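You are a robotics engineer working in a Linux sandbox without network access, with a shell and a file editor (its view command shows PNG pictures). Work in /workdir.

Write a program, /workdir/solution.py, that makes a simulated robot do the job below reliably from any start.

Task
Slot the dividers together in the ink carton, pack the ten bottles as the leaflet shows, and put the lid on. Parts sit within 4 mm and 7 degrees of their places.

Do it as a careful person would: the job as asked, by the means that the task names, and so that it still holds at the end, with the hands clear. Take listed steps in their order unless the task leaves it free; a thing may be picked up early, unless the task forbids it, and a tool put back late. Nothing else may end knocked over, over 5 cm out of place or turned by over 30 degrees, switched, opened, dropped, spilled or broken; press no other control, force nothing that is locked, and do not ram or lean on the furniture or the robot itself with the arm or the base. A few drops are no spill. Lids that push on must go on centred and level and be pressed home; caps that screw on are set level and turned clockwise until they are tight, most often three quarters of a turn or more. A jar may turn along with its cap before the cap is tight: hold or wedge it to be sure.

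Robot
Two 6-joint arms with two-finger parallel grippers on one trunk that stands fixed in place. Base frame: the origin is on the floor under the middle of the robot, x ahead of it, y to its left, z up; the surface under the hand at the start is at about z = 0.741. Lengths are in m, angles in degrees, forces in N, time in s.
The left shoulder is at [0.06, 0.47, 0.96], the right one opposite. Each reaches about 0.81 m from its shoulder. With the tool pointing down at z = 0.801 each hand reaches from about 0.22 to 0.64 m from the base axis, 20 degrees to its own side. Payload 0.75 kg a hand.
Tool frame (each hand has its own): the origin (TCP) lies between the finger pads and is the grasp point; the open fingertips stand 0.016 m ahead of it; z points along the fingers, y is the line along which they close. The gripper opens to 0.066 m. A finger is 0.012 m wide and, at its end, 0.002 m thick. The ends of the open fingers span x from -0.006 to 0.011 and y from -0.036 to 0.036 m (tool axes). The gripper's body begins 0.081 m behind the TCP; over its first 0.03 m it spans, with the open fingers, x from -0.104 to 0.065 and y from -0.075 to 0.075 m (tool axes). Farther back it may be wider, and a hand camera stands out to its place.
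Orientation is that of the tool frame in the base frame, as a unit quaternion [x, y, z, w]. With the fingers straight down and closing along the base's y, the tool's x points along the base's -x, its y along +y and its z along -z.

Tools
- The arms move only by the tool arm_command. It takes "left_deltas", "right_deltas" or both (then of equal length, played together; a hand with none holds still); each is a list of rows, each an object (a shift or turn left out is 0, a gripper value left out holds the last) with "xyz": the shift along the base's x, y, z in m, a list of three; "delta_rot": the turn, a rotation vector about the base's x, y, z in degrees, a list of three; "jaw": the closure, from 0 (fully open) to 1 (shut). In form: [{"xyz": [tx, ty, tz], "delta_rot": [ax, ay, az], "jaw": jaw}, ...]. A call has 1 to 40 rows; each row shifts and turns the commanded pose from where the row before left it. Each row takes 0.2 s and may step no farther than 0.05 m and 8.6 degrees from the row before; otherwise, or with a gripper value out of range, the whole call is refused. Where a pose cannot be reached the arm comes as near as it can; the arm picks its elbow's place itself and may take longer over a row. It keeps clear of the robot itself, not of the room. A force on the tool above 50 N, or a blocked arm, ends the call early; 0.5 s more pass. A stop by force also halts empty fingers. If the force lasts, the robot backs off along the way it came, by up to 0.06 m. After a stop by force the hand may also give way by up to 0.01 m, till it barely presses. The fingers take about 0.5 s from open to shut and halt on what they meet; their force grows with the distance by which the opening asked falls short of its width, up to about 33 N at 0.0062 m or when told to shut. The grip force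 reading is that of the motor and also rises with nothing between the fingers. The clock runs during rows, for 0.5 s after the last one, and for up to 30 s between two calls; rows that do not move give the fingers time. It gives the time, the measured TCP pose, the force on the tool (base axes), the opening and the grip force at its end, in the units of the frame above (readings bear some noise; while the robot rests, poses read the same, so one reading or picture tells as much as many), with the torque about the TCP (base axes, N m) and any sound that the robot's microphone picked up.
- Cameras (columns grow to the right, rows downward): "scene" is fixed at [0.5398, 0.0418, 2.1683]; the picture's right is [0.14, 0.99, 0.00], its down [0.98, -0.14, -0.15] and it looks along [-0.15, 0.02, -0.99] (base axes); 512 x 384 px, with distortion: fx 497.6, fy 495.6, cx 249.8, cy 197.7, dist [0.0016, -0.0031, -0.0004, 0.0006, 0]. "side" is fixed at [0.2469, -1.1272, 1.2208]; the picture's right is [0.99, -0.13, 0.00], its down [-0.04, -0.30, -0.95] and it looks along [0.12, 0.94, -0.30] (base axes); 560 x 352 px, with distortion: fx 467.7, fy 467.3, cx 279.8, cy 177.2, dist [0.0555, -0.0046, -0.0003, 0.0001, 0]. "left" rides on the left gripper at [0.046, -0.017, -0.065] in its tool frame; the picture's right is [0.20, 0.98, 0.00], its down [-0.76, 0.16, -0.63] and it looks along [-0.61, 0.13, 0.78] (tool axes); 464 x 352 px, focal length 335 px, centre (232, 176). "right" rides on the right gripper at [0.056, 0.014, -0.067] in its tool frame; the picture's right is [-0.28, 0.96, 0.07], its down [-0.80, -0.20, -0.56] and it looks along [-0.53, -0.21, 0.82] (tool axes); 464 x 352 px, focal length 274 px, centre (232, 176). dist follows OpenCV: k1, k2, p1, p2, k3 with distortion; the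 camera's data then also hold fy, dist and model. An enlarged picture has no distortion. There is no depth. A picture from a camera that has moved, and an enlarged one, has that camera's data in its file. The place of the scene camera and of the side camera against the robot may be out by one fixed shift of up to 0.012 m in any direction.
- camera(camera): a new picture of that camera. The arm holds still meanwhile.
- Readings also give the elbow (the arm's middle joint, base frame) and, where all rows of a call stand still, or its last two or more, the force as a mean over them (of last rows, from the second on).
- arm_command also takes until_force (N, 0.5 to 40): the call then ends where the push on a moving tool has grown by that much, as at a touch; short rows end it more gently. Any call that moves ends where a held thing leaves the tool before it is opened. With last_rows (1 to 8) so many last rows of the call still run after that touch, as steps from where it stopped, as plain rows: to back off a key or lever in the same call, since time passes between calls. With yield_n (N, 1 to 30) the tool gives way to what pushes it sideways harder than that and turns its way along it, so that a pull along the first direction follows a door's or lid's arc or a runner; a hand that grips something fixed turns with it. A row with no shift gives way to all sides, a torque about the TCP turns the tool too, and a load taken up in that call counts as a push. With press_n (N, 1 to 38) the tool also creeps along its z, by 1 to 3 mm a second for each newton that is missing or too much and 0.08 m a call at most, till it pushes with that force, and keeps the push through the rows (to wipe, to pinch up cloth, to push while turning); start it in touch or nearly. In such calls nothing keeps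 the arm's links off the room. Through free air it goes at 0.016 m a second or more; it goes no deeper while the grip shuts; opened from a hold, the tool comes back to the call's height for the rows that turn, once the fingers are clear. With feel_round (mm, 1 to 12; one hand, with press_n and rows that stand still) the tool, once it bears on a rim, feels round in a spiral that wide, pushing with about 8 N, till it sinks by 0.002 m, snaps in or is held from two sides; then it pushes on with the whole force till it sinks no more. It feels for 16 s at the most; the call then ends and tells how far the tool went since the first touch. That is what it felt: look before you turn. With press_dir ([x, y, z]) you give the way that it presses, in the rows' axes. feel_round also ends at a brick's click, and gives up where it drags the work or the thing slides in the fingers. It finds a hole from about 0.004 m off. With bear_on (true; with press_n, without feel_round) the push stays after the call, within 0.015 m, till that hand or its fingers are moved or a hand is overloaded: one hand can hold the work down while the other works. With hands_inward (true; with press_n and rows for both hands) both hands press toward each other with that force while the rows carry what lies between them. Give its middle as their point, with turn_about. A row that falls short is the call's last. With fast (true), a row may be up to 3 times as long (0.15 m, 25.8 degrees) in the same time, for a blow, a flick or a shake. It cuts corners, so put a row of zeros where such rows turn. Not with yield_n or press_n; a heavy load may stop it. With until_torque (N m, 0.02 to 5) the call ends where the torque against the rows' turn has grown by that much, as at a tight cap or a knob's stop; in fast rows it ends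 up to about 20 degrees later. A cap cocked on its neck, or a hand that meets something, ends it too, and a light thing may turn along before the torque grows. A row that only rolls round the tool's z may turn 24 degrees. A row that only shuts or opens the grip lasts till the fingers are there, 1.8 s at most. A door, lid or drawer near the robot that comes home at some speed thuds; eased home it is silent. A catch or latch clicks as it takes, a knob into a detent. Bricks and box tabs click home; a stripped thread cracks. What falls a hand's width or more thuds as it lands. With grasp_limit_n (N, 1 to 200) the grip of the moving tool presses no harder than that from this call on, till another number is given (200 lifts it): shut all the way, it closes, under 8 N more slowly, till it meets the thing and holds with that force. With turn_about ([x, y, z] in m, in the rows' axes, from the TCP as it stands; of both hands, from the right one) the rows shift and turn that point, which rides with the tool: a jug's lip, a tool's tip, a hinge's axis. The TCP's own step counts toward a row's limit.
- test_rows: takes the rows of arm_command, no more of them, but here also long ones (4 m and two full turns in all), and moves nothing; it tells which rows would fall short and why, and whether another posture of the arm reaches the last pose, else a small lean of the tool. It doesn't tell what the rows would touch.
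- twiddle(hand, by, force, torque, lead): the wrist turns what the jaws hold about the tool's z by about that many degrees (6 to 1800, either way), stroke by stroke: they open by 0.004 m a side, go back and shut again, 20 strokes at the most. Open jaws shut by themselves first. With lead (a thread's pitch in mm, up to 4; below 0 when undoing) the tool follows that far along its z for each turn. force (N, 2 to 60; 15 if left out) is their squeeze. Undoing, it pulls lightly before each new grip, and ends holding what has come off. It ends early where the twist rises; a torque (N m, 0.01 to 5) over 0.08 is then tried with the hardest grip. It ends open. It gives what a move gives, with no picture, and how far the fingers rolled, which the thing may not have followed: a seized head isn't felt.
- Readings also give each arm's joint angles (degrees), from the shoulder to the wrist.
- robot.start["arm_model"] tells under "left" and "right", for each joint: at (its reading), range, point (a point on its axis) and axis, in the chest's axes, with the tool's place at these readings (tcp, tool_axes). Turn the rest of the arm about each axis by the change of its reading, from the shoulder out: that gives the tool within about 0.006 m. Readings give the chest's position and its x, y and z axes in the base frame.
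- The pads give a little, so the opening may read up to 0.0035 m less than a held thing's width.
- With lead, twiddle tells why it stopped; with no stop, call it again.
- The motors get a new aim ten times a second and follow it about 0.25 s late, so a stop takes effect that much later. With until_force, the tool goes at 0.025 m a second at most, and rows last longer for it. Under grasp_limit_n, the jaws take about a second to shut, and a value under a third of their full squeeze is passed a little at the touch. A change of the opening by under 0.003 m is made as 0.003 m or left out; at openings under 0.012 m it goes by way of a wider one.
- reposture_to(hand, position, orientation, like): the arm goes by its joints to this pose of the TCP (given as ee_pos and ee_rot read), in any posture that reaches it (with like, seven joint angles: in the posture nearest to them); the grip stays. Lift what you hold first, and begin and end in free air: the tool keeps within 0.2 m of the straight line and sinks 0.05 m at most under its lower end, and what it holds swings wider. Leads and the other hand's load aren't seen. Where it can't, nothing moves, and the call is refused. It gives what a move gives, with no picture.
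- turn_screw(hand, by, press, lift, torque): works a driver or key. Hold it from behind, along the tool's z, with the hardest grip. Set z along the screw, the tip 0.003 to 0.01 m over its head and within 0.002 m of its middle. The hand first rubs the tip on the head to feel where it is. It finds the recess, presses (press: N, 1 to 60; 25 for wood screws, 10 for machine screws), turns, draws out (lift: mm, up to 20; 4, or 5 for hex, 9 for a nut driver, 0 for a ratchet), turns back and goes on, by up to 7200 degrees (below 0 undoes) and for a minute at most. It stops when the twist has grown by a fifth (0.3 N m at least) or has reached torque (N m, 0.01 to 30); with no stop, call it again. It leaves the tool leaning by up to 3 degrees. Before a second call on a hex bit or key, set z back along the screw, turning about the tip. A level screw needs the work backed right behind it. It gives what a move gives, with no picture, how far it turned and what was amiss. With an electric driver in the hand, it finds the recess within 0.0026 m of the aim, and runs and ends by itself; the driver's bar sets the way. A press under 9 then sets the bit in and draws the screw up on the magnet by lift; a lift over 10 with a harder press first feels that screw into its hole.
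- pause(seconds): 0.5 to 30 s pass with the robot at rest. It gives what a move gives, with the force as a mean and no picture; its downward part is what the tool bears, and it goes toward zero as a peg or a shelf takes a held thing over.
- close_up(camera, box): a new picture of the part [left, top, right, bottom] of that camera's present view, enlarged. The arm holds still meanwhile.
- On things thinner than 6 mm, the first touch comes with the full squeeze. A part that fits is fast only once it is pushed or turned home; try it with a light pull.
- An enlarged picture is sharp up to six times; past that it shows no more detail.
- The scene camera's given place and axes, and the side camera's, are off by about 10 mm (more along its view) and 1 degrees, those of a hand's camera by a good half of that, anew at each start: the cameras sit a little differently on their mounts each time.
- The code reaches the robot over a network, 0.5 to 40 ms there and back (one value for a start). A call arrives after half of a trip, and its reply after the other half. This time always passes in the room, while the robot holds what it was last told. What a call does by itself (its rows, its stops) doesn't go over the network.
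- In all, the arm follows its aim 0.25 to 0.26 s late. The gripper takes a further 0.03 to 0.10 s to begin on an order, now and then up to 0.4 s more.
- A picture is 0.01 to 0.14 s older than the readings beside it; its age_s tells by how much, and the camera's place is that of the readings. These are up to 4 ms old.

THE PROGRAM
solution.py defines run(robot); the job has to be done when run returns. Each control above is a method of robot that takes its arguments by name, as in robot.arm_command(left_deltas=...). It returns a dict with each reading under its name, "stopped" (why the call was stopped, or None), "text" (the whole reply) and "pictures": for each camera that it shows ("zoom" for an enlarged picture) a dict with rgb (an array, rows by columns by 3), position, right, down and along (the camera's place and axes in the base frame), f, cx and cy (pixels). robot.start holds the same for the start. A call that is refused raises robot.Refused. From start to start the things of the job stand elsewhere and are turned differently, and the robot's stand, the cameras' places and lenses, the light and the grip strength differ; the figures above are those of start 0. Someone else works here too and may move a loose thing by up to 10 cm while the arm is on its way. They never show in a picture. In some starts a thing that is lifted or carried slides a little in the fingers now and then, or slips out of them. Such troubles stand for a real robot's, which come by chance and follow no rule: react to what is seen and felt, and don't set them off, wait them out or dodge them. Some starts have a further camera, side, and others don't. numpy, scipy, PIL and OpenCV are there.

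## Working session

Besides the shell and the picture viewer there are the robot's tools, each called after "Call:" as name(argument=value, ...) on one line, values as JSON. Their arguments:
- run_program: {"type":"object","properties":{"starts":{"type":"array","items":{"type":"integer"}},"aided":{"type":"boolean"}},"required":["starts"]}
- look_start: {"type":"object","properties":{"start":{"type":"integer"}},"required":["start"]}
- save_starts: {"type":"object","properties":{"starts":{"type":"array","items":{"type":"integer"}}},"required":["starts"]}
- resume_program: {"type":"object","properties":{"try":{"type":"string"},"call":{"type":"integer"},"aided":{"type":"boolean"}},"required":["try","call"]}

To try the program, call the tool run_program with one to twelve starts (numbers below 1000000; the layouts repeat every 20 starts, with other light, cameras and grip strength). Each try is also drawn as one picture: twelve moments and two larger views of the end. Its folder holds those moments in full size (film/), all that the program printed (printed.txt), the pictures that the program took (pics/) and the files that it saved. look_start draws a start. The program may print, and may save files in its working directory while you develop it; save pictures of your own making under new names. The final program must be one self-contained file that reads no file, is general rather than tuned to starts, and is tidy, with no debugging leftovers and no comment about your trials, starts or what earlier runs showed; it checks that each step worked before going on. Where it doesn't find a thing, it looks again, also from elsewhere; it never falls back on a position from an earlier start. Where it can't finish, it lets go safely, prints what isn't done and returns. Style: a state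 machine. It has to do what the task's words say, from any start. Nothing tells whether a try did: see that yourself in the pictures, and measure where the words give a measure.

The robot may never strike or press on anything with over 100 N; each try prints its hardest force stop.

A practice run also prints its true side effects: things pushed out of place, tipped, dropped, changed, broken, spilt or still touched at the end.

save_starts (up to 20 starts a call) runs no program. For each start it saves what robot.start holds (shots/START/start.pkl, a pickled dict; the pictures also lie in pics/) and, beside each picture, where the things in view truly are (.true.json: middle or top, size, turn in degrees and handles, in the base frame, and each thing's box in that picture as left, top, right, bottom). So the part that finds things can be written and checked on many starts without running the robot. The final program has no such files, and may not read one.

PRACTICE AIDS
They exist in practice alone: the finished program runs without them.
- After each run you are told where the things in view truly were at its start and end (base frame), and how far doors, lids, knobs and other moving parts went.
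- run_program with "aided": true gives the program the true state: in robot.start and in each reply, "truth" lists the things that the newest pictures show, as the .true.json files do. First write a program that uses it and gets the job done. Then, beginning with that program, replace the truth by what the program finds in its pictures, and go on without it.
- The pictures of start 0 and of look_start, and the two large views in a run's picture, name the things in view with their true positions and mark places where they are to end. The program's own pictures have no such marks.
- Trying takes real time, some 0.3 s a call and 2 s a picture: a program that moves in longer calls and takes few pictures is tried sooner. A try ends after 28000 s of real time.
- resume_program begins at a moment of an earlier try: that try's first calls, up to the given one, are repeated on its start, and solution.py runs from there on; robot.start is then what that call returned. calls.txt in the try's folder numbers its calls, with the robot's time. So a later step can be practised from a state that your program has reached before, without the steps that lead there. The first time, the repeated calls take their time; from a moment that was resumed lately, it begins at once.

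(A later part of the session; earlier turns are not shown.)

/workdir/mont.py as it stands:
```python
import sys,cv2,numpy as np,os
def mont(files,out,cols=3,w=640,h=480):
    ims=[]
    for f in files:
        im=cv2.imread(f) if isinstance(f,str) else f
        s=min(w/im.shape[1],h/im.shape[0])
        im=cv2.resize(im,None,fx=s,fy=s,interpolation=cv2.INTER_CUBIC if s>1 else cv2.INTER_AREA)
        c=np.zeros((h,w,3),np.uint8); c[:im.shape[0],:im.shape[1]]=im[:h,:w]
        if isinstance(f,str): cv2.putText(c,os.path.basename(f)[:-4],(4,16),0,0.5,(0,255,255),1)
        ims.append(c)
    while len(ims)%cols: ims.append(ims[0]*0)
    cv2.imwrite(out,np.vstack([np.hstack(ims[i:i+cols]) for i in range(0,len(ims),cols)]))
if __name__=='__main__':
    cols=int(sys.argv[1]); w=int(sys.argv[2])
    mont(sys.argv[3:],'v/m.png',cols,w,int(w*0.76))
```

Call:
run_program(starts=[832,833,834,835,836,837,838,839,840,841,842,843])

```text
start 832: the program ran to its end; ended at 916 s after 613 calls; force stops 0; side effects: none; picture: runs/046_start832/film.png
truly, at the start (base frame, m): ink carton middle [0.49, 0.08, 0.765], turned -32.0 degrees; long divider middle [0.371, 0.301, 0.77], turned 65.0 degrees; short divider middle [0.247, 0.359, 0.77], turned 65.0 degrees; short divider middle [0.278, 0.344, 0.77], turned 65.0 degrees; short divider middle [0.309, 0.33, 0.77], turned 65.0 degrees; short divider middle [0.34, 0.315, 0.77], turned 65.0 degrees; ink bottle middle [0.3, -0.288, 0.775], turned 80.0 degrees; ink bottle middle [0.46, -0.174, 0.775], turned -135.0 degrees; ink bottle middle [0.283, -0.042, 0.775], turned -95.0 degrees; ink bottle middle [0.323, 0.007, 0.775], turned 53.0 degrees; ink bottle middle [0.384, -0.476, 0.775], turned 77.0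 degrees; ink bottle middle [0.255, -0.207, 0.775], turned 105.0 degrees; ink bottle middle [0.376, -0.114, 0.775], turned 31.0 degrees; ink bottle middle [0.363, -0.343, 0.775], turned 85.0 degrees; ink bottle middle [0.567, -0.214, 0.775], turned 101.0 degrees; ink bottle middle [0.372, -0.18, 0.775], turned 90.0 degrees
truly, at the end (base frame, m): ink carton middle [0.342, 0.017, 0.765], turned 30.0 degrees; long divider middle [0.343, 0.017, 0.766], turned -150.0 degrees; short divider middle [0.361, 0.028, 0.766], turned -59.0 degrees; short divider middle [0.325, 0.006, 0.766], turned 120.0 degrees; short divider middle [0.289, -0.015, 0.766], turned 120.0 degrees; short divider middle [0.397, 0.049, 0.766], turned 121.0 degrees; ink bottle middle [0.368, 0.057, 0.779], turned -170.0 degrees; ink bottle middle [0.426, 0.041, 0.779], turned -85.0 degrees; ink bottle middle [0.332, 0.037, 0.779], turned -95.0 degrees; ink bottle middle [0.318, -0.022, 0.779], turned 52.0 degrees; ink bottle middle [0.282, -0.043, 0.779], turned 157.0 degrees; ink bottle middle [0.39, 0.022, 0.779], turned 145.0 degrees; ink bottle middle [0.404, 0.078, 0.779], turned 82.0 degrees; ink bottle middle [0.353, 0.0, 0.779], turned 146.0 degrees; ink bottle middle [0.297, 0.015, 0.779], turned 151.0 degrees; ink bottle middle [0.259, -0.006, 0.779], turned 111.0 degrees
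The carton is packed and its lid is on.

start 833: the program ran to its end; ended at 2465 s after 1365 calls; force stops 0; side effects: none; picture: runs/046_start833/film.png
truly, at the start (base frame, m): ink carton middle [0.392, 0.036, 0.78], turned -97.0 degrees; long divider middle [0.337, 0.302, 0.785], turned 78.0 degrees; short divider middle [0.197, 0.332, 0.785], turned 78.0 degrees; short divider middle [0.232, 0.325, 0.785], turned 78.0 degrees; short divider middle [0.267, 0.317, 0.785], turned 78.0 degrees; short divider middle [0.302, 0.31, 0.785], turned 78.0 degrees; ink bottle middle [0.351, -0.208, 0.791], turned 98.0 degrees; ink bottle middle [0.366, -0.4, 0.791], turned -11.0 degrees; ink bottle middle [0.54, -0.043, 0.791], turned -41.0 degrees; ink bottle middle [0.436, -0.159, 0.791], turned 4.0 degrees; ink bottle middle [0.463, -0.324, 0.791], turned 136.0 degrees; ink bottle middle [0.287, -0.267, 0.791], turned -45.0 degrees; ink bottle middle [0.407, -0.246, 0.791], turned -79.0 degrees; ink bottle middle [0.264, -0.008, 0.791], turned 32.0 degrees; ink bottle middle [0.455, -0.556, 0.791], turned 171.0 degrees; ink bottle middle [0.532, -0.204, 0.791], turned -142.0 degrees
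truly, at the end (base frame, m): ink carton middle [0.346, 0.022, 0.78], turned -150.0 degrees; long divider middle [0.415, 0.233, 0.772], turned 73.0 degrees; short divider middle [0.282, 0.274, 0.785], turned 72.0 degrees; short divider middle [0.315, 0.263, 0.785], turned 72.0 degrees; short divider middle [0.349, 0.252, 0.785], turned 72.0 degrees; short divider middle [0.383, 0.24, 0.785], turned 72.0 degrees; ink bottle middle [0.351, -0.208, 0.791], turned 98.0 degrees; ink bottle middle [0.366, -0.4, 0.791], turned -11.0 degrees; ink bottle middle [0.54, -0.043, 0.791], turned -41.0 degrees; ink bottle middle [0.436, -0.159, 0.791], turned 4.0 degrees; ink bottle middle [0.463, -0.324, 0.791], turned 136.0 degrees; ink bottle middle [0.287, -0.267, 0.791], turned -45.0 degrees; ink bottle middle [0.407, -0.246, 0.791], turned -79.0 degrees; ink bottle middle [0.241, 0.103, 0.791], turned 32.0 degrees; ink bottle middle [0.455, -0.556, 0.791], turned 171.0 degrees; ink bottle middle [0.532, -0.204, 0.791], turned -142.0 degrees
Setback: the long divider does not sit in the fingers as it should.
Setback: the long divider does not sit in the fingers as it should.
Setback: the long divider does not sit in the fingers as it should.
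Setback: the long divider does not go in.
Setback: the long divider does not go in.
Setback: the long divider does not go in.
Setback: the long divider does not go in.
Setback: the long divider does not go in.
Setback: the long divider does not go in.
Setback: the long divider does not go in.
Not done, not in place: long divider, short divider, short divider, short divider, short divider, blue bottle, blue bottle, red bottle, blue bottle, red bottle, red bottle, blue bottle, red bottle, black bottle, black bottle, lid.

start 834: the program ran to its end; ended at 887 s after 656 calls; force stops 0; side effects: none; picture: runs/046_start834/film.png
truly, at the start (base frame, m): ink carton middle [0.446, 0.028, 0.768], turned -85.0 degrees; long divider middle [0.403, 0.359, 0.773], turned 123.0 degrees; short divider middle [0.288, 0.285, 0.773], turned 123.0 degrees; short divider middle [0.317, 0.303, 0.773], turned 123.0 degrees; short divider middle [0.346, 0.322, 0.773], turned 123.0 degrees; short divider middle [0.374, 0.34, 0.773], turned 123.0 degrees; ink bottle middle [0.447, -0.169, 0.779], turned -138.0 degrees; ink bottle middle [0.297, -0.385, 0.779], turned 131.0 degrees; ink bottle middle [0.464, -0.328, 0.779], turned 54.0 degrees; ink bottle middle [0.393, -0.149, 0.779], turned -86.0 degrees; ink bottle middle [0.29, -0.03, 0.779], turned 24.0 degrees; ink bottle middle [0.587, -0.121, 0.779], turned -98.0 degrees; ink bottle middle [0.304, 0.166, 0.779], turned 136.0 degrees; ink bottle middle [0.341, -0.258, 0.779], turned -59.0 degrees; ink bottle middle [0.51, -0.241, 0.779], turned 175.0 degrees; ink bottle middle [0.554, 0.052, 0.779], turned 70.0 degrees
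truly, at the end (base frame, m): ink carton middle [0.293, 0.029, 0.768], turned -91.0 degrees; long divider middle [0.294, 0.029, 0.769], turned 88.0 degrees; short divider middle [0.294, 0.049, 0.769], turned 177.0 degrees; short divider middle [0.292, -0.034, 0.769], turned 178.0 degrees; short divider middle [0.293, 0.008, 0.769], turned 179.0 degrees; short divider middle [0.295, 0.091, 0.769], turned 180.0 degrees; ink bottle middle [0.317, 0.069, 0.782], turned -128.0 degrees; ink bottle middle [0.273, 0.07, 0.782], turned -174.0 degrees; ink bottle middle [0.273, 0.03, 0.782], turned -142.0 degrees; ink bottle middle [0.314, -0.014, 0.782], turned -66.0 degrees; ink bottle middle [0.271, -0.012, 0.782], turned 4.0 degrees; ink bottle middle [0.276, 0.114, 0.782], turned -88.0 degrees; ink bottle middle [0.316, 0.111, 0.782], turned 120.0 degrees; ink bottle middle [0.314, 0.029, 0.782], turned -39.0 degrees; ink bottle middle [0.313, -0.056, 0.782], turned -156.0 degrees; ink bottle middle [0.269, -0.055, 0.782], turned 59.0 degrees
Setback: the right arm stopped: stopped in row 3 (right hand): the held thing left the tool; the commanded pose is now the measured one.
Setback: the right arm stopped: stopped in row 6 (right hand): the held thing left the tool; the commanded pose is now the measured one.
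The carton is packed and its lid is on.

start 835: the program ran to its end; ended at 953 s after 686 calls; force stops 0; side effects: none; picture: runs/046_start835/film.png
truly, at the start (base frame, m): ink carton middle [0.479, 0.028, 0.761], turned 163.0 degrees; long divider middle [0.507, 0.223, 0.765], turned 115.0 degrees; short divider middle [0.385, 0.165, 0.765], turned 116.0 degrees; short divider middle [0.416, 0.18, 0.765], turned 115.0 degrees; short divider middle [0.446, 0.194, 0.765], turned 115.0 degrees; short divider middle [0.476, 0.209, 0.765], turned -65.0 degrees; ink bottle middle [0.326, -0.151, 0.771], turned -138.0 degrees; ink bottle middle [0.399, -0.319, 0.771], turned -68.0 degrees; ink bottle middle [0.418, -0.127, 0.771], turned -161.0 degrees; ink bottle middle [0.539, -0.288, 0.771], turned -15.0 degrees; ink bottle middle [0.339, -0.021, 0.771], turned 26.0 degrees; ink bottle middle [0.612, -0.421, 0.771], turned -106.0 degrees; ink bottle middle [0.389, -0.411, 0.771], turned 39.0 degrees; ink bottle middle [0.489, -0.383, 0.771], turned -170.0 degrees; ink bottle middle [0.491, -0.112, 0.771], turned 6.0 degrees; ink bottle middle [0.595, -0.127, 0.771], turned -100.0 degrees
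truly, at the end (base frame, m): ink carton middle [0.433, 0.065, 0.76], turned -152.0 degrees; long divider middle [0.434, 0.066, 0.761], turned -152.0 degrees; short divider middle [0.415, 0.056, 0.761], turned 119.0 degrees; short divider middle [0.452, 0.076, 0.761], turned 121.0 degrees; short divider middle [0.488, 0.095, 0.761], turned 118.0 degrees; short divider middle [0.379, 0.037, 0.761], turned -62.0 degrees; ink bottle middle [0.517, 0.085, 0.774], turned -81.0 degrees; ink bottle middle [0.497, 0.123, 0.774], turned 11.0 degrees; ink bottle middle [0.445, 0.048, 0.774], turned -104.0 degrees; ink bottle middle [0.352, 0.045, 0.774], turned 33.0 degrees; ink bottle middle [0.371, 0.008, 0.774], turned 36.0 degrees; ink bottle middle [0.479, 0.067, 0.774], turned 32.0 degrees; ink bottle middle [0.461, 0.104, 0.774], turned 126.0 degrees; ink bottle middle [0.424, 0.083, 0.774], turned -42.0 degrees; ink bottle middle [0.407, 0.027, 0.774], turned 45.0 degrees; ink bottle middle [0.388, 0.063, 0.774], turned -50.0 degrees
Setback: the right arm stopped: stopped in row 1 (right hand): the held thing left the tool; the commanded pose is now the measured one.
The carton is packed and its lid is on.

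start 836: the program ran to its end; ended at 820 s after 577 calls; force stops 0; side effects: none; picture: runs/046_start836/film.png
truly, at the start (base frame, m): ink carton middle [0.419, 0.185, 0.76], turned -62.0 degrees; long divider middle [0.419, 0.46, 0.765], turned 69.0 degrees; short divider middle [0.293, 0.509, 0.765], turned 69.0 degrees; short divider middle [0.324, 0.496, 0.765], turned 69.0 degrees; short divider middle [0.356, 0.484, 0.765], turned 69.0 degrees; short divider middle [0.387, 0.472, 0.765], turned 69.0 degrees; ink bottle middle [0.34, -0.346, 0.77], turned -152.0 degrees; ink bottle middle [0.389, -0.061, 0.77], turned -93.0 degrees; ink bottle middle [0.284, -0.112, 0.77], turned -12.0 degrees; ink bottle middle [0.392, -0.174, 0.77], turned -5.0 degrees; ink bottle middle [0.512, -0.015, 0.77], turned -55.0 degrees; ink bottle middle [0.612, -0.122, 0.77], turned -159.0 degrees; ink bottle middle [0.314, 0.052, 0.77], turned 23.0 degrees; ink bottle middle [0.337, -0.073, 0.77], turned -121.0 degrees; ink bottle middle [0.526, -0.174, 0.77], turned -35.0 degrees; ink bottle middle [0.49, -0.358, 0.77], turned 139.0 degrees
truly, at the end (base frame, m): ink carton middle [0.369, 0.035, 0.76], turned 30.0 degrees; long divider middle [0.369, 0.035, 0.761], turned 30.0 degrees; short divider middle [0.387, 0.045, 0.761], turned -59.0 degrees; short divider middle [0.352, 0.025, 0.761], turned -60.0 degrees; short divider middle [0.316, 0.004, 0.761], turned -60.0 degrees; short divider middle [0.423, 0.066, 0.761], turned -61.0 degrees; ink bottle middle [0.415, 0.037, 0.774], turned -172.0 degrees; ink bottle middle [0.433, 0.093, 0.774], turned -53.0 degrees; ink bottle middle [0.381, 0.017, 0.774], turned 8.0 degrees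; ink bottle middle [0.287, 0.011, 0.774], turned 15.0 degrees; ink bottle middle [0.308, -0.023, 0.774], turned -25.0 degrees; ink bottle middle [0.395, 0.073, 0.774], turned -117.0 degrees; ink bottle middle [0.452, 0.059, 0.774], turned 63.0 degrees; ink bottle middle [0.358, 0.052, 0.774], turned -111.0 degrees; ink bottle middle [0.323, 0.033, 0.774], turned 5.0 degrees; ink bottle middle [0.344, -0.003, 0.774], turned -161.0 degrees
The carton is packed and its lid is on.

start 837: the program ran to its end; ended at 878 s after 625 calls; force stops 0; side effects: none; picture: runs/046_start837/film.png
truly, at the start (base frame, m): ink carton middle [0.517, 0.184, 0.771], turned 14.0 degrees; long divider middle [0.421, 0.426, 0.776], turned 67.0 degrees; short divider middle [0.298, 0.477, 0.776], turned 67.0 degrees; short divider middle [0.329, 0.464, 0.776], turned 67.0 degrees; short divider middle [0.36, 0.451, 0.776], turned -113.0 degrees; short divider middle [0.39, 0.438, 0.776], turned 67.0 degrees; ink bottle middle [0.429, -0.368, 0.782], turned 173.0 degrees; ink bottle middle [0.494, -0.112, 0.782], turned 128.0 degrees; ink bottle middle [0.473, -0.183, 0.782], turned 27.0 degrees; ink bottle middle [0.423, 0.002, 0.782], turned 84.0 degrees; ink bottle middle [0.34, -0.026, 0.782], turned -63.0 degrees; ink bottle middle [0.277, -0.356, 0.782], turned 75.0 degrees; ink bottle middle [0.584, -0.254, 0.782], turned 147.0 degrees; ink bottle middle [0.302, -0.197, 0.782], turned -129.0 degrees; ink bottle middle [0.293, -0.094, 0.782], turned -167.0 degrees; ink bottle middle [0.383, -0.408, 0.782], turned -28.0 degrees
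truly, at the end (base frame, m): ink carton middle [0.305, 0.038, 0.771], turned -90.0 degrees; long divider middle [0.305, 0.038, 0.772], turned -90.0 degrees; short divider middle [0.305, 0.059, 0.772], turned -1.0 degrees; short divider middle [0.305, 0.017, 0.772], turned 1.0 degrees; short divider middle [0.306, -0.023, 0.772], turned -179.0 degrees; short divider middle [0.305, 0.1, 0.772], turned 3.0 degrees; ink bottle middle [0.286, 0.079, 0.785], turned -157.0 degrees; ink bottle middle [0.325, 0.122, 0.785], turned -151.0 degrees; ink bottle middle [0.326, 0.037, 0.785], turned 47.0 degrees; ink bottle middle [0.328, -0.045, 0.785], turned 84.0 degrees; ink bottle middle [0.285, -0.003, 0.785], turned -83.0 degrees; ink bottle middle [0.327, 0.081, 0.785], turned 17.0 degrees; ink bottle middle [0.284, 0.12, 0.785], turned 177.0 degrees; ink bottle middle [0.284, 0.037, 0.785], turned -140.0 degrees; ink bottle middle [0.327, -0.001, 0.785], turned -177.0 degrees; ink bottle middle [0.285, -0.043, 0.785], turned 12.0 degrees
The carton is packed and its lid is on.

start 838: the program ran to its end; ended at 925 s after 633 calls; force stops 0; side effects: none; picture: runs/046_start838/film.png
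truly, at the start (base frame, m): ink carton middle [0.462, 0.215, 0.778], turned -73.0 degrees; long divider middle [0.441, 0.465, 0.783], turned 121.0 degrees; short divider middle [0.322, 0.391, 0.783], turned 122.0 degrees; short divider middle [0.352, 0.409, 0.783], turned 122.0 degrees; short divider middle [0.382, 0.428, 0.783], turned 122.0 degrees; short divider middle [0.411, 0.447, 0.783], turned 122.0 degrees; ink bottle middle [0.331, -0.086, 0.789], turned -48.0 degrees; ink bottle middle [0.302, 0.232, 0.789], turned -126.0 degrees; ink bottle middle [0.583, -0.044, 0.789], turned -49.0 degrees; ink bottle middle [0.312, 0.106, 0.789], turned 111.0 degrees; ink bottle middle [0.428, -0.338, 0.789], turned 9.0 degrees; ink bottle middle [0.463, -0.123, 0.789], turned 88.0 degrees; ink bottle middle [0.546, 0.063, 0.789], turned -49.0 degrees; ink bottle middle [0.541, 0.235, 0.789], turned -15.0 degrees; ink bottle middle [0.369, -0.204, 0.789], turned 130.0 degrees; ink bottle middle [0.325, 0.025, 0.789], turned -98.0 degrees
truly, at the end (base frame, m): ink carton middle [0.307, 0.044, 0.778], turned 92.0 degrees; long divider middle [0.307, 0.043, 0.779], turned 92.0 degrees; short divider middle [0.306, 0.065, 0.779], turned -178.0 degrees; short divider middle [0.309, -0.021, 0.779], turned -179.0 degrees; short divider middle [0.308, 0.022, 0.779], turned -179.0 degrees; short divider middle [0.305, 0.108, 0.779], turned -179.0 degrees; ink bottle middle [0.285, 0.086, 0.793], turned -57.0 degrees; ink bottle middle [0.327, 0.13, 0.793], turned -125.0 degrees; ink bottle middle [0.286, 0.044, 0.793], turned -48.0 degrees; ink bottle middle [0.331, 0.0, 0.793], turned 123.0 degrees; ink bottle middle [0.289, -0.042, 0.793], turned 40.0 degrees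; ink bottle middle [0.281, 0.128, 0.793], turned 99.0 degrees; ink bottle middle [0.327, 0.087, 0.793], turned 22.0 degrees; ink bottle middle [0.328, 0.043, 0.793], turned -34.0 degrees; ink bottle middle [0.288, -0.001, 0.793], turned 131.0 degrees; ink bottle middle [0.332, -0.042, 0.793], turned -97.0 degrees
The carton is packed and its lid is on.

start 839: the program ran to its end; ended at 985 s after 688 calls; force stops 0; side effects: none; picture: runs/046_start839/film.png
truly, at the start (base frame, m): ink carton middle [0.547, 0.117, 0.766], turned 8.0 degrees; long divider middle [0.512, 0.364, 0.771], turned 77.0 degrees; short divider middle [0.377, 0.394, 0.771], turned 77.0 degrees; short divider middle [0.411, 0.387, 0.771], turned 77.0 degrees; short divider middle [0.444, 0.379, 0.771], turned 77.0 degrees; short divider middle [0.478, 0.372, 0.771], turned 76.0 degrees; ink bottle middle [0.555, -0.079, 0.776], turned 124.0 degrees; ink bottle middle [0.641, -0.075, 0.776], turned 69.0 degrees; ink bottle middle [0.388, 0.004, 0.776], turned -42.0 degrees; ink bottle middle [0.361, -0.382, 0.776], turned 7.0 degrees; ink bottle middle [0.57, -0.241, 0.776], turned -18.0 degrees; ink bottle middle [0.405, -0.233, 0.776], turned -13.0 degrees; ink bottle middle [0.631, -0.365, 0.776], turned -171.0 degrees; ink bottle middle [0.419, -0.106, 0.776], turned 54.0 degrees; ink bottle middle [0.517, -0.143, 0.776], turned -163.0 degrees; ink bottle middle [0.504, -0.23, 0.776], turned -112.0 degrees
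truly, at the end (base frame, m): ink carton middle [0.368, 0.145, 0.766], turned -89.0 degrees; long divider middle [0.368, 0.146, 0.767], turned 90.0 degrees; short divider middle [0.368, 0.125, 0.767], turned -178.0 degrees; short divider middle [0.368, 0.166, 0.767], turned -179.0 degrees; short divider middle [0.369, 0.082, 0.767], turned 179.0 degrees; short divider middle [0.367, 0.208, 0.767], turned -179.0 degrees; ink bottle middle [0.348, 0.187, 0.78], turned 105.0 degrees; ink bottle middle [0.346, 0.23, 0.78], turned 50.0 degrees; ink bottle middle [0.388, 0.147, 0.78], turned -32.0 degrees; ink bottle middle [0.39, 0.062, 0.78], turned 108.0 degrees; ink bottle middle [0.389, 0.101, 0.78], turned 73.0 degrees; ink bottle middle [0.388, 0.23, 0.78], turned 79.0 degrees; ink bottle middle [0.389, 0.188, 0.78], turned -79.0 degrees; ink bottle middle [0.346, 0.144, 0.78], turned 154.0 degrees; ink bottle middle [0.348, 0.105, 0.78], turned -132.0 degrees; ink bottle middle [0.348, 0.061, 0.78], turned -82.0 degrees
Setback: the fingers have met something thicker than the blue bottle.
The carton is packed and its lid is on.

start 840: the program ran to its end; ended at 811 s after 599 calls; force stops 0; side effects: none; picture: runs/046_start840/film.png
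truly, at the start (base frame, m): ink carton middle [0.364, 0.112, 0.773], turned 127.0 degrees; long divider middle [0.363, 0.404, 0.778], turned 99.0 degrees; short divider middle [0.223, 0.381, 0.778], turned 99.0 degrees; short divider middle [0.256, 0.407, 0.778], turned 99.0 degrees; short divider middle [0.293, 0.392, 0.778], turned 99.0 degrees; short divider middle [0.328, 0.398, 0.778], turned 99.0 degrees; ink bottle middle [0.543, 0.066, 0.784], turned -74.0 degrees; ink bottle middle [0.256, -0.33, 0.784], turned 19.0 degrees; ink bottle middle [0.332, -0.07, 0.784], turned -103.0 degrees; ink bottle middle [0.424, -0.112, 0.784], turned -78.0 degrees; ink bottle middle [0.53, -0.238, 0.784], turned 69.0 degrees; ink bottle middle [0.437, -0.214, 0.784], turned -76.0 degrees; ink bottle middle [0.534, -0.125, 0.784], turned -100.0 degrees; ink bottle middle [0.355, -0.122, 0.784], turned -165.0 degrees; ink bottle middle [0.253, -0.25, 0.784], turned -95.0 degrees; ink bottle middle [0.382, -0.339, 0.784], turned -117.0 degrees
truly, at the end (base frame, m): ink carton middle [0.355, 0.035, 0.773], turned -153.0 degrees; long divider middle [0.355, 0.035, 0.774], turned -153.0 degrees; short divider middle [0.336, 0.025, 0.774], turned -62.0 degrees; short divider middle [0.374, 0.045, 0.774], turned 119.0 degrees; short divider middle [0.297, 0.005, 0.774], turned 119.0 degrees; short divider middle [0.413, 0.064, 0.774], turned 117.0 degrees; ink bottle middle [0.443, 0.056, 0.787], turned -56.0 degrees; ink bottle middle [0.384, 0.074, 0.787], turned -43.0 degrees; ink bottle middle [0.344, 0.056, 0.787], turned -85.0 degrees; ink bottle middle [0.327, -0.005, 0.787], turned -51.0 degrees; ink bottle middle [0.307, 0.037, 0.787], turned 106.0 degrees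; ink bottle middle [0.404, 0.037, 0.787], turned -19.0 degrees; ink bottle middle [0.424, 0.095, 0.787], turned -133.0 degrees; ink bottle middle [0.366, 0.014, 0.787], turned -137.0 degrees; ink bottle middle [0.288, -0.023, 0.787], turned -78.0 degrees; ink bottle middle [0.268, 0.016, 0.787], turned -69.0 degrees
The carton is packed and its lid is on.

start 841: the program ran to its end; ended at 911 s after 654 calls; force stops 0; side effects: none; picture: runs/046_start841/film.png
truly, at the start (base frame, m): ink carton middle [0.481, 0.105, 0.76], turned 44.0 degrees; long divider middle [0.495, 0.354, 0.765], turned -97.0 degrees; short divider middle [0.359, 0.369, 0.765], turned 83.0 degrees; short divider middle [0.393, 0.366, 0.765], turned 83.0 degrees; short divider middle [0.427, 0.362, 0.765], turned 83.0 degrees; short divider middle [0.461, 0.358, 0.765], turned 83.0 degrees; ink bottle middle [0.434, -0.041, 0.771], turned -58.0 degrees; ink bottle middle [0.467, -0.173, 0.771], turned -138.0 degrees; ink bottle middle [0.636, -0.056, 0.771], turned -37.0 degrees; ink bottle middle [0.336, 0.191, 0.771], turned -95.0 degrees; ink bottle middle [0.547, -0.412, 0.771], turned 179.0 degrees; ink bottle middle [0.341, 0.009, 0.771], turned 54.0 degrees; ink bottle middle [0.521, -0.024, 0.771], turned -76.0 degrees; ink bottle middle [0.609, -0.291, 0.771], turned 94.0 degrees; ink bottle middle [0.634, 0.219, 0.771], turned -69.0 degrees; ink bottle middle [0.394, -0.204, 0.771], turned -36.0 degrees
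truly, at the end (base frame, m): ink carton middle [0.344, 0.044, 0.76], turned -90.0 degrees; long divider middle [0.344, 0.044, 0.761], turned -90.0 degrees; short divider middle [0.344, 0.065, 0.761], turned 180.0 degrees; short divider middle [0.344, 0.024, 0.761], turned -180.0 degrees; short divider middle [0.344, -0.018, 0.761], turned 177.0 degrees; short divider middle [0.344, 0.107, 0.761], turned -179.0 degrees; ink bottle middle [0.367, 0.127, 0.774], turned -58.0 degrees; ink bottle middle [0.324, 0.087, 0.774], turned -149.0 degrees; ink bottle middle [0.324, 0.043, 0.774], turned -18.0 degrees; ink bottle middle [0.323, -0.039, 0.774], turned -107.0 degrees; ink bottle middle [0.364, 0.002, 0.774], turned -142.0 degrees; ink bottle middle [0.366, 0.086, 0.774], turned -16.0 degrees; ink bottle middle [0.324, 0.129, 0.774], turned -76.0 degrees; ink bottle middle [0.365, 0.044, 0.774], turned 124.0 degrees; ink bottle middle [0.364, -0.039, 0.774], turned -103.0 degrees; ink bottle middle [0.323, 0.002, 0.774], turned -36.0 degrees
Setback: the fingers have met something thicker than the black bottle.
Setback: the left arm stopped: stopped in row 3 (left hand): the held thing left the tool; the commanded pose is now the measured one.
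The carton is packed and its lid is on.

start 842: the program ran to its end; ended at 931 s after 661 calls; force stops 0; side effects: none; picture: runs/046_start842/film.png
truly, at the start (base frame, m): ink carton middle [0.409, 0.069, 0.774], turned -111.0 degrees; long divider middle [0.37, 0.396, 0.779], turned 113.0 degrees; short divider middle [0.238, 0.34, 0.779], turned 112.0 degrees; short divider middle [0.271, 0.354, 0.779], turned 113.0 degrees; short divider middle [0.304, 0.368, 0.779], turned 113.0 degrees; short divider middle [0.337, 0.382, 0.779], turned 113.0 degrees; ink bottle middle [0.412, -0.17, 0.785], turned -10.0 degrees; ink bottle middle [0.475, -0.305, 0.785], turned -176.0 degrees; ink bottle middle [0.267, -0.402, 0.785], turned 58.0 degrees; ink bottle middle [0.252, -0.115, 0.785], turned -37.0 degrees; ink bottle middle [0.249, 0.149, 0.785], turned 111.0 degrees; ink bottle middle [0.349, -0.146, 0.785], turned 51.0 degrees; ink bottle middle [0.494, -0.051, 0.785], turned 115.0 degrees; ink bottle middle [0.3, 0.047, 0.785], turned 96.0 degrees; ink bottle middle [0.291, -0.258, 0.785], turned 119.0 degrees; ink bottle middle [0.221, 0.032, 0.785], turned -168.0 degrees
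truly, at the end (base frame, m): ink carton middle [0.35, 0.013, 0.774], turned -151.0 degrees; long divider middle [0.35, 0.013, 0.775], turned -150.0 degrees; short divider middle [0.369, 0.024, 0.775], turned 124.0 degrees; short divider middle [0.331, 0.002, 0.775], turned 120.0 degrees; short divider middle [0.293, -0.02, 0.775], turned 120.0 degrees; short divider middle [0.408, 0.046, 0.775], turned 117.0 degrees; ink bottle middle [0.399, 0.015, 0.789], turned 27.0 degrees; ink bottle middle [0.377, 0.055, 0.789], turned -107.0 degrees; ink bottle middle [0.339, 0.032, 0.789], turned -173.0 degrees; ink bottle middle [0.301, 0.01, 0.789], turned -27.0 degrees; ink bottle middle [0.284, -0.05, 0.789], turned 70.0 degrees; ink bottle middle [0.416, 0.076, 0.789], turned 100.0 degrees; ink bottle middle [0.439, 0.038, 0.789], turned 145.0 degrees; ink bottle middle [0.361, -0.006, 0.789], turned 96.0 degrees; ink bottle middle [0.262, -0.011, 0.789], turned 148.0 degrees; ink bottle middle [0.323, -0.027, 0.789], turned -178.0 degrees
Setback: the carton is not in the fingers.
Setback: the right arm stopped: stopped in row 3 (right hand): the held thing left the tool; the commanded pose is now the measured one.
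The carton is packed and its lid is on.

start 843: the program ran to its end; ended at 888 s after 621 calls; force stops 0; side effects: none; picture: runs/046_start843/film.png
truly, at the start (base frame, m): ink carton middle [0.377, -0.018, 0.764], turned -6.0 degrees; long divider middle [0.379, 0.218, 0.769], turned 83.0 degrees; short divider middle [0.241, 0.236, 0.769], turned 83.0 degrees; short divider middle [0.276, 0.231, 0.769], turned -96.0 degrees; short divider middle [0.31, 0.227, 0.769], turned 83.0 degrees; short divider middle [0.345, 0.222, 0.769], turned 83.0 degrees; ink bottle middle [0.259, -0.138, 0.775], turned -127.0 degrees; ink bottle middle [0.375, -0.141, 0.775], turned 167.0 degrees; ink bottle middle [0.362, -0.435, 0.775], turned 126.0 degrees; ink bottle middle [0.281, 0.083, 0.775], turned -115.0 degrees; ink bottle middle [0.405, -0.251, 0.775], turned 135.0 degrees; ink bottle middle [0.528, -0.253, 0.775], turned 90.0 degrees; ink bottle middle [0.311, -0.424, 0.775], turned -48.0 degrees; ink bottle middle [0.249, -0.311, 0.775], turned 18.0 degrees; ink bottle middle [0.325, -0.187, 0.775], turned -143.0 degrees; ink bottle middle [0.461, -0.105, 0.775], turned -97.0 degrees
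truly, at the end (base frame, m): ink carton middle [0.318, -0.005, 0.764], turned 29.0 degrees; long divider middle [0.318, -0.004, 0.765], turned -151.0 degrees; short divider middle [0.299, -0.015, 0.765], turned 119.0 degrees; short divider middle [0.337, 0.006, 0.765], turned -64.0 degrees; short divider middle [0.262, -0.035, 0.765], turned 120.0 degrees; short divider middle [0.374, 0.026, 0.765], turned 119.0 degrees; ink bottle middle [0.364, -0.004, 0.779], turned -111.0 degrees; ink bottle middle [0.382, 0.056, 0.779], turned -164.0 degrees; ink bottle middle [0.308, 0.015, 0.779], turned -165.0 degrees; ink bottle middle [0.254, -0.065, 0.779], turned -116.0 degrees; ink bottle middle [0.233, -0.027, 0.779], turned 164.0 degrees; ink bottle middle [0.404, 0.018, 0.779], turned 139.0 degrees; ink bottle middle [0.346, 0.036, 0.779], turned -10.0 degrees; ink bottle middle [0.328, -0.023, 0.779], turned 47.0 degrees; ink bottle middle [0.291, -0.044, 0.779], turned -113.0 degrees; ink bottle middle [0.27, -0.006, 0.779], turned -77.0 degrees
Setback: the right arm stopped: stopped in row 3 (right hand): the held thing left the tool; the commanded pose is now the measured one.
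The carton is packed and its lid is on.
```

View /workdir/runs/046_start833/film.png

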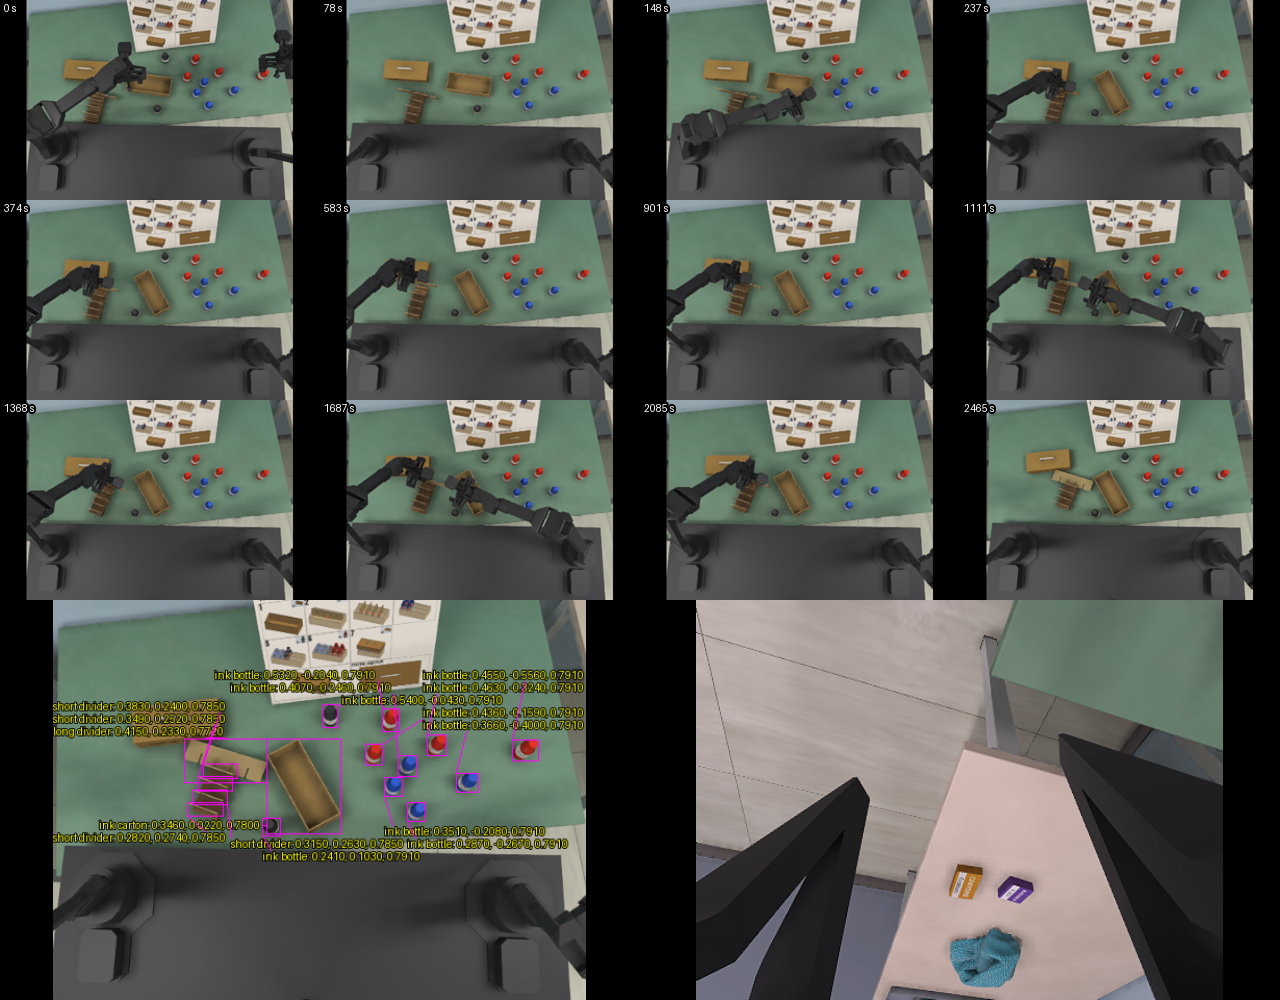

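```bash
cd /workdir/runs/046_start833 && ls; ls pics | head -120 | grep png | tr '\n' ' '; sed -n 40,125p calls.txt | cut -c1-170
```

```text
calls.txt
film
film.png
pics
printed.txt
solution.py
000_left.png 000_right.png 000_scene.png 000_side.png 004_zoom.png 005_zoom.png 006_zoom.png 007_zoom.png 008_zoom.png 009_zoom.png 010_zoom.png 011_zoom.png 012_zoom.png 013_zoom.png 016_zoom.png 018_zoom.png 021_zoom.png 024_zoom.png 027_zoom.png 031_zoom.png 034_zoom.png 039_zoom.png 041_zoom.png 044_zoom.png 047_zoom.png 050_zoom.png 054_zoom.png 057_zoom.png 061_zoom.png 075_zoom.png 078_zoom.png 085_zoom.png 089_zoom.png 1006_zoom.png 1009_zoom.png 1011_zoom.png 1025_zoom.png 1028_zoom.png 1030_zoom.png 1042_zoom.png 1043_zoom.png 1044_zoom.png 1045_zoom.png 1046_zoom.png 1047_zoom.png 1048_zoom.png 1049_zoom.png 1050_zoom.png 1051_zoom.png 1053_zoom.png 1056_zoom.png 1070_zoom.png 1073_zoom.png 1082_zoom.png 1085_zoom.png 1088_zoom.png 108_zoom.png 1102_zoom.png 1105_zoom.png 1107_zoom.png 40 125.4 s arm_command
41 125.4 s close_up
42 131.4 s arm_command
43 131.5 s close_up
44 139.5 s arm_command
45 146.4 s arm_command
46 146.5 s close_up
47 147.8 s arm_command
48 148.7 s arm_command
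49 149.8 s arm_command
50 150.6 s arm_command
51 151.4 s arm_command
52 152.1 s arm_command
53 152.8 s arm_command
54 153.9 s arm_command
55 155.1 s arm_command
56 156.4 s arm_command
57 158.3 s arm_command
58 158.3 s close_up
59 160.6 s arm_command
60 161.7 s arm_command
61 161.7 s close_up
62 163.4 s arm_command
63 164.3 s arm_command
64 166.3 s arm_command
65 168.0 s arm_command
66 169.2 s arm_command
67 169.2 s close_up
68 177.0 s arm_command
69 183.5 s arm_command
70 183.5 s close_up
71 184.3 s arm_command
72 185.2 s arm_command
73 186.6 s arm_command
74 187.3 s arm_command
75 189.2 s arm_command
76 190.3 s arm_command
77 191.7 s arm_command
78 194.4 s arm_command
79 196.3 s arm_command
80 197.6 s arm_command
81 198.6 s arm_command
82 199.5 s arm_command
83 200.2 s arm_command
84 202.2 s arm_command
85 203.9 s arm_command
86 205.6 s arm_command
87 205.6 s close_up
88 212.6 s arm_command
89 217.7 s arm_command
90 217.7 s close_up
91 219.4 s arm_command
92 220.3 s arm_command
93 221.4 s arm_command
94 222.3 s arm_command
95 223.5 s arm_command
96 225.0 s arm_command
97 225.9 s arm_command
98 227.9 s arm_command
99 229.4 s arm_command
100 230.5 s arm_command
101 231.7 s arm_command
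102 231.7 s close_up
103 233.4 s arm_command
104 234.3 s arm_command
105 235.5 s arm_command
106 236.4 s arm_command
107 237.1 s arm_command
108 237.8 s arm_command
109 238.6 s arm_command
110 239.7 s arm_command
111 240.8 s arm_command
112 240.8 s close_up
113 242.2 s arm_command
114 247.1 s arm_command
115 247.1 s close_up
116 248.4 s arm_command
117 254.8 s arm_command
118 254.8 s close_up
119 254.8 s close_up
120 254.8 s close_up
121 254.8 s close_up
122 254.8 s close_up
123 254.8 s close_up
124 254.9 s close_up
125 254.9 s close_up
```

```bash
cd /workdir/runs/046_start833 && grep close_up calls.txt | awk '{print $1}' > /tmp/c.txt; ls pics | grep zoom.png | sort -n > /tmp/p.txt; paste /tmp/c.txt /tmp/p.txt | sed -n 25,75p | tr '\n' ';'; cd /workdir; F=$(paste /tmp/c.txt /tmp/p.txt | awk '$1==90||$1==102||$1==112||$1==115||$1==87||$1==70{print "runs/046_start833/pics/"$2}'); python3 mont.py 3 520 $F
```

```text
46	061_zoom.png;58	075_zoom.png;61	078_zoom.png;67	085_zoom.png;70	089_zoom.png;87	108_zoom.png;90	112_zoom.png;102	125_zoom.png;112	136_zoom.png;115	139_zoom.png;118	143_zoom.png;119	144_zoom.png;120	145_zoom.png;121	146_zoom.png;122	147_zoom.png;123	148_zoom.png;124	149_zoom.png;125	150_zoom.png;126	151_zoom.png;127	152_zoom.png;129	154_zoom.png;132	158_zoom.png;133	159_zoom.png;134	160_zoom.png;135	161_zoom.png;136	162_zoom.png;137	163_zoom.png;138	164_zoom.png;139	165_zoom.png;140	166_zoom.png;141	167_zoom.png;143	169_zoom.png;146	173_zoom.png;147	174_zoom.png;148	175_zoom.png;149	176_zoom.png;150	177_zoom.png;151	178_zoom.png;152	179_zoom.png;153	180_zoom.png;154	181_zoom.png;155	182_zoom.png;157	184_zoom.png;160	187_zoom.png;171	199_zoom.png;174	202_zoom.png;182	211_zoom.png;185	214_zoom.png;187	217_zoom.png;196	227_zoom.png;199	230_zoom.png;
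```

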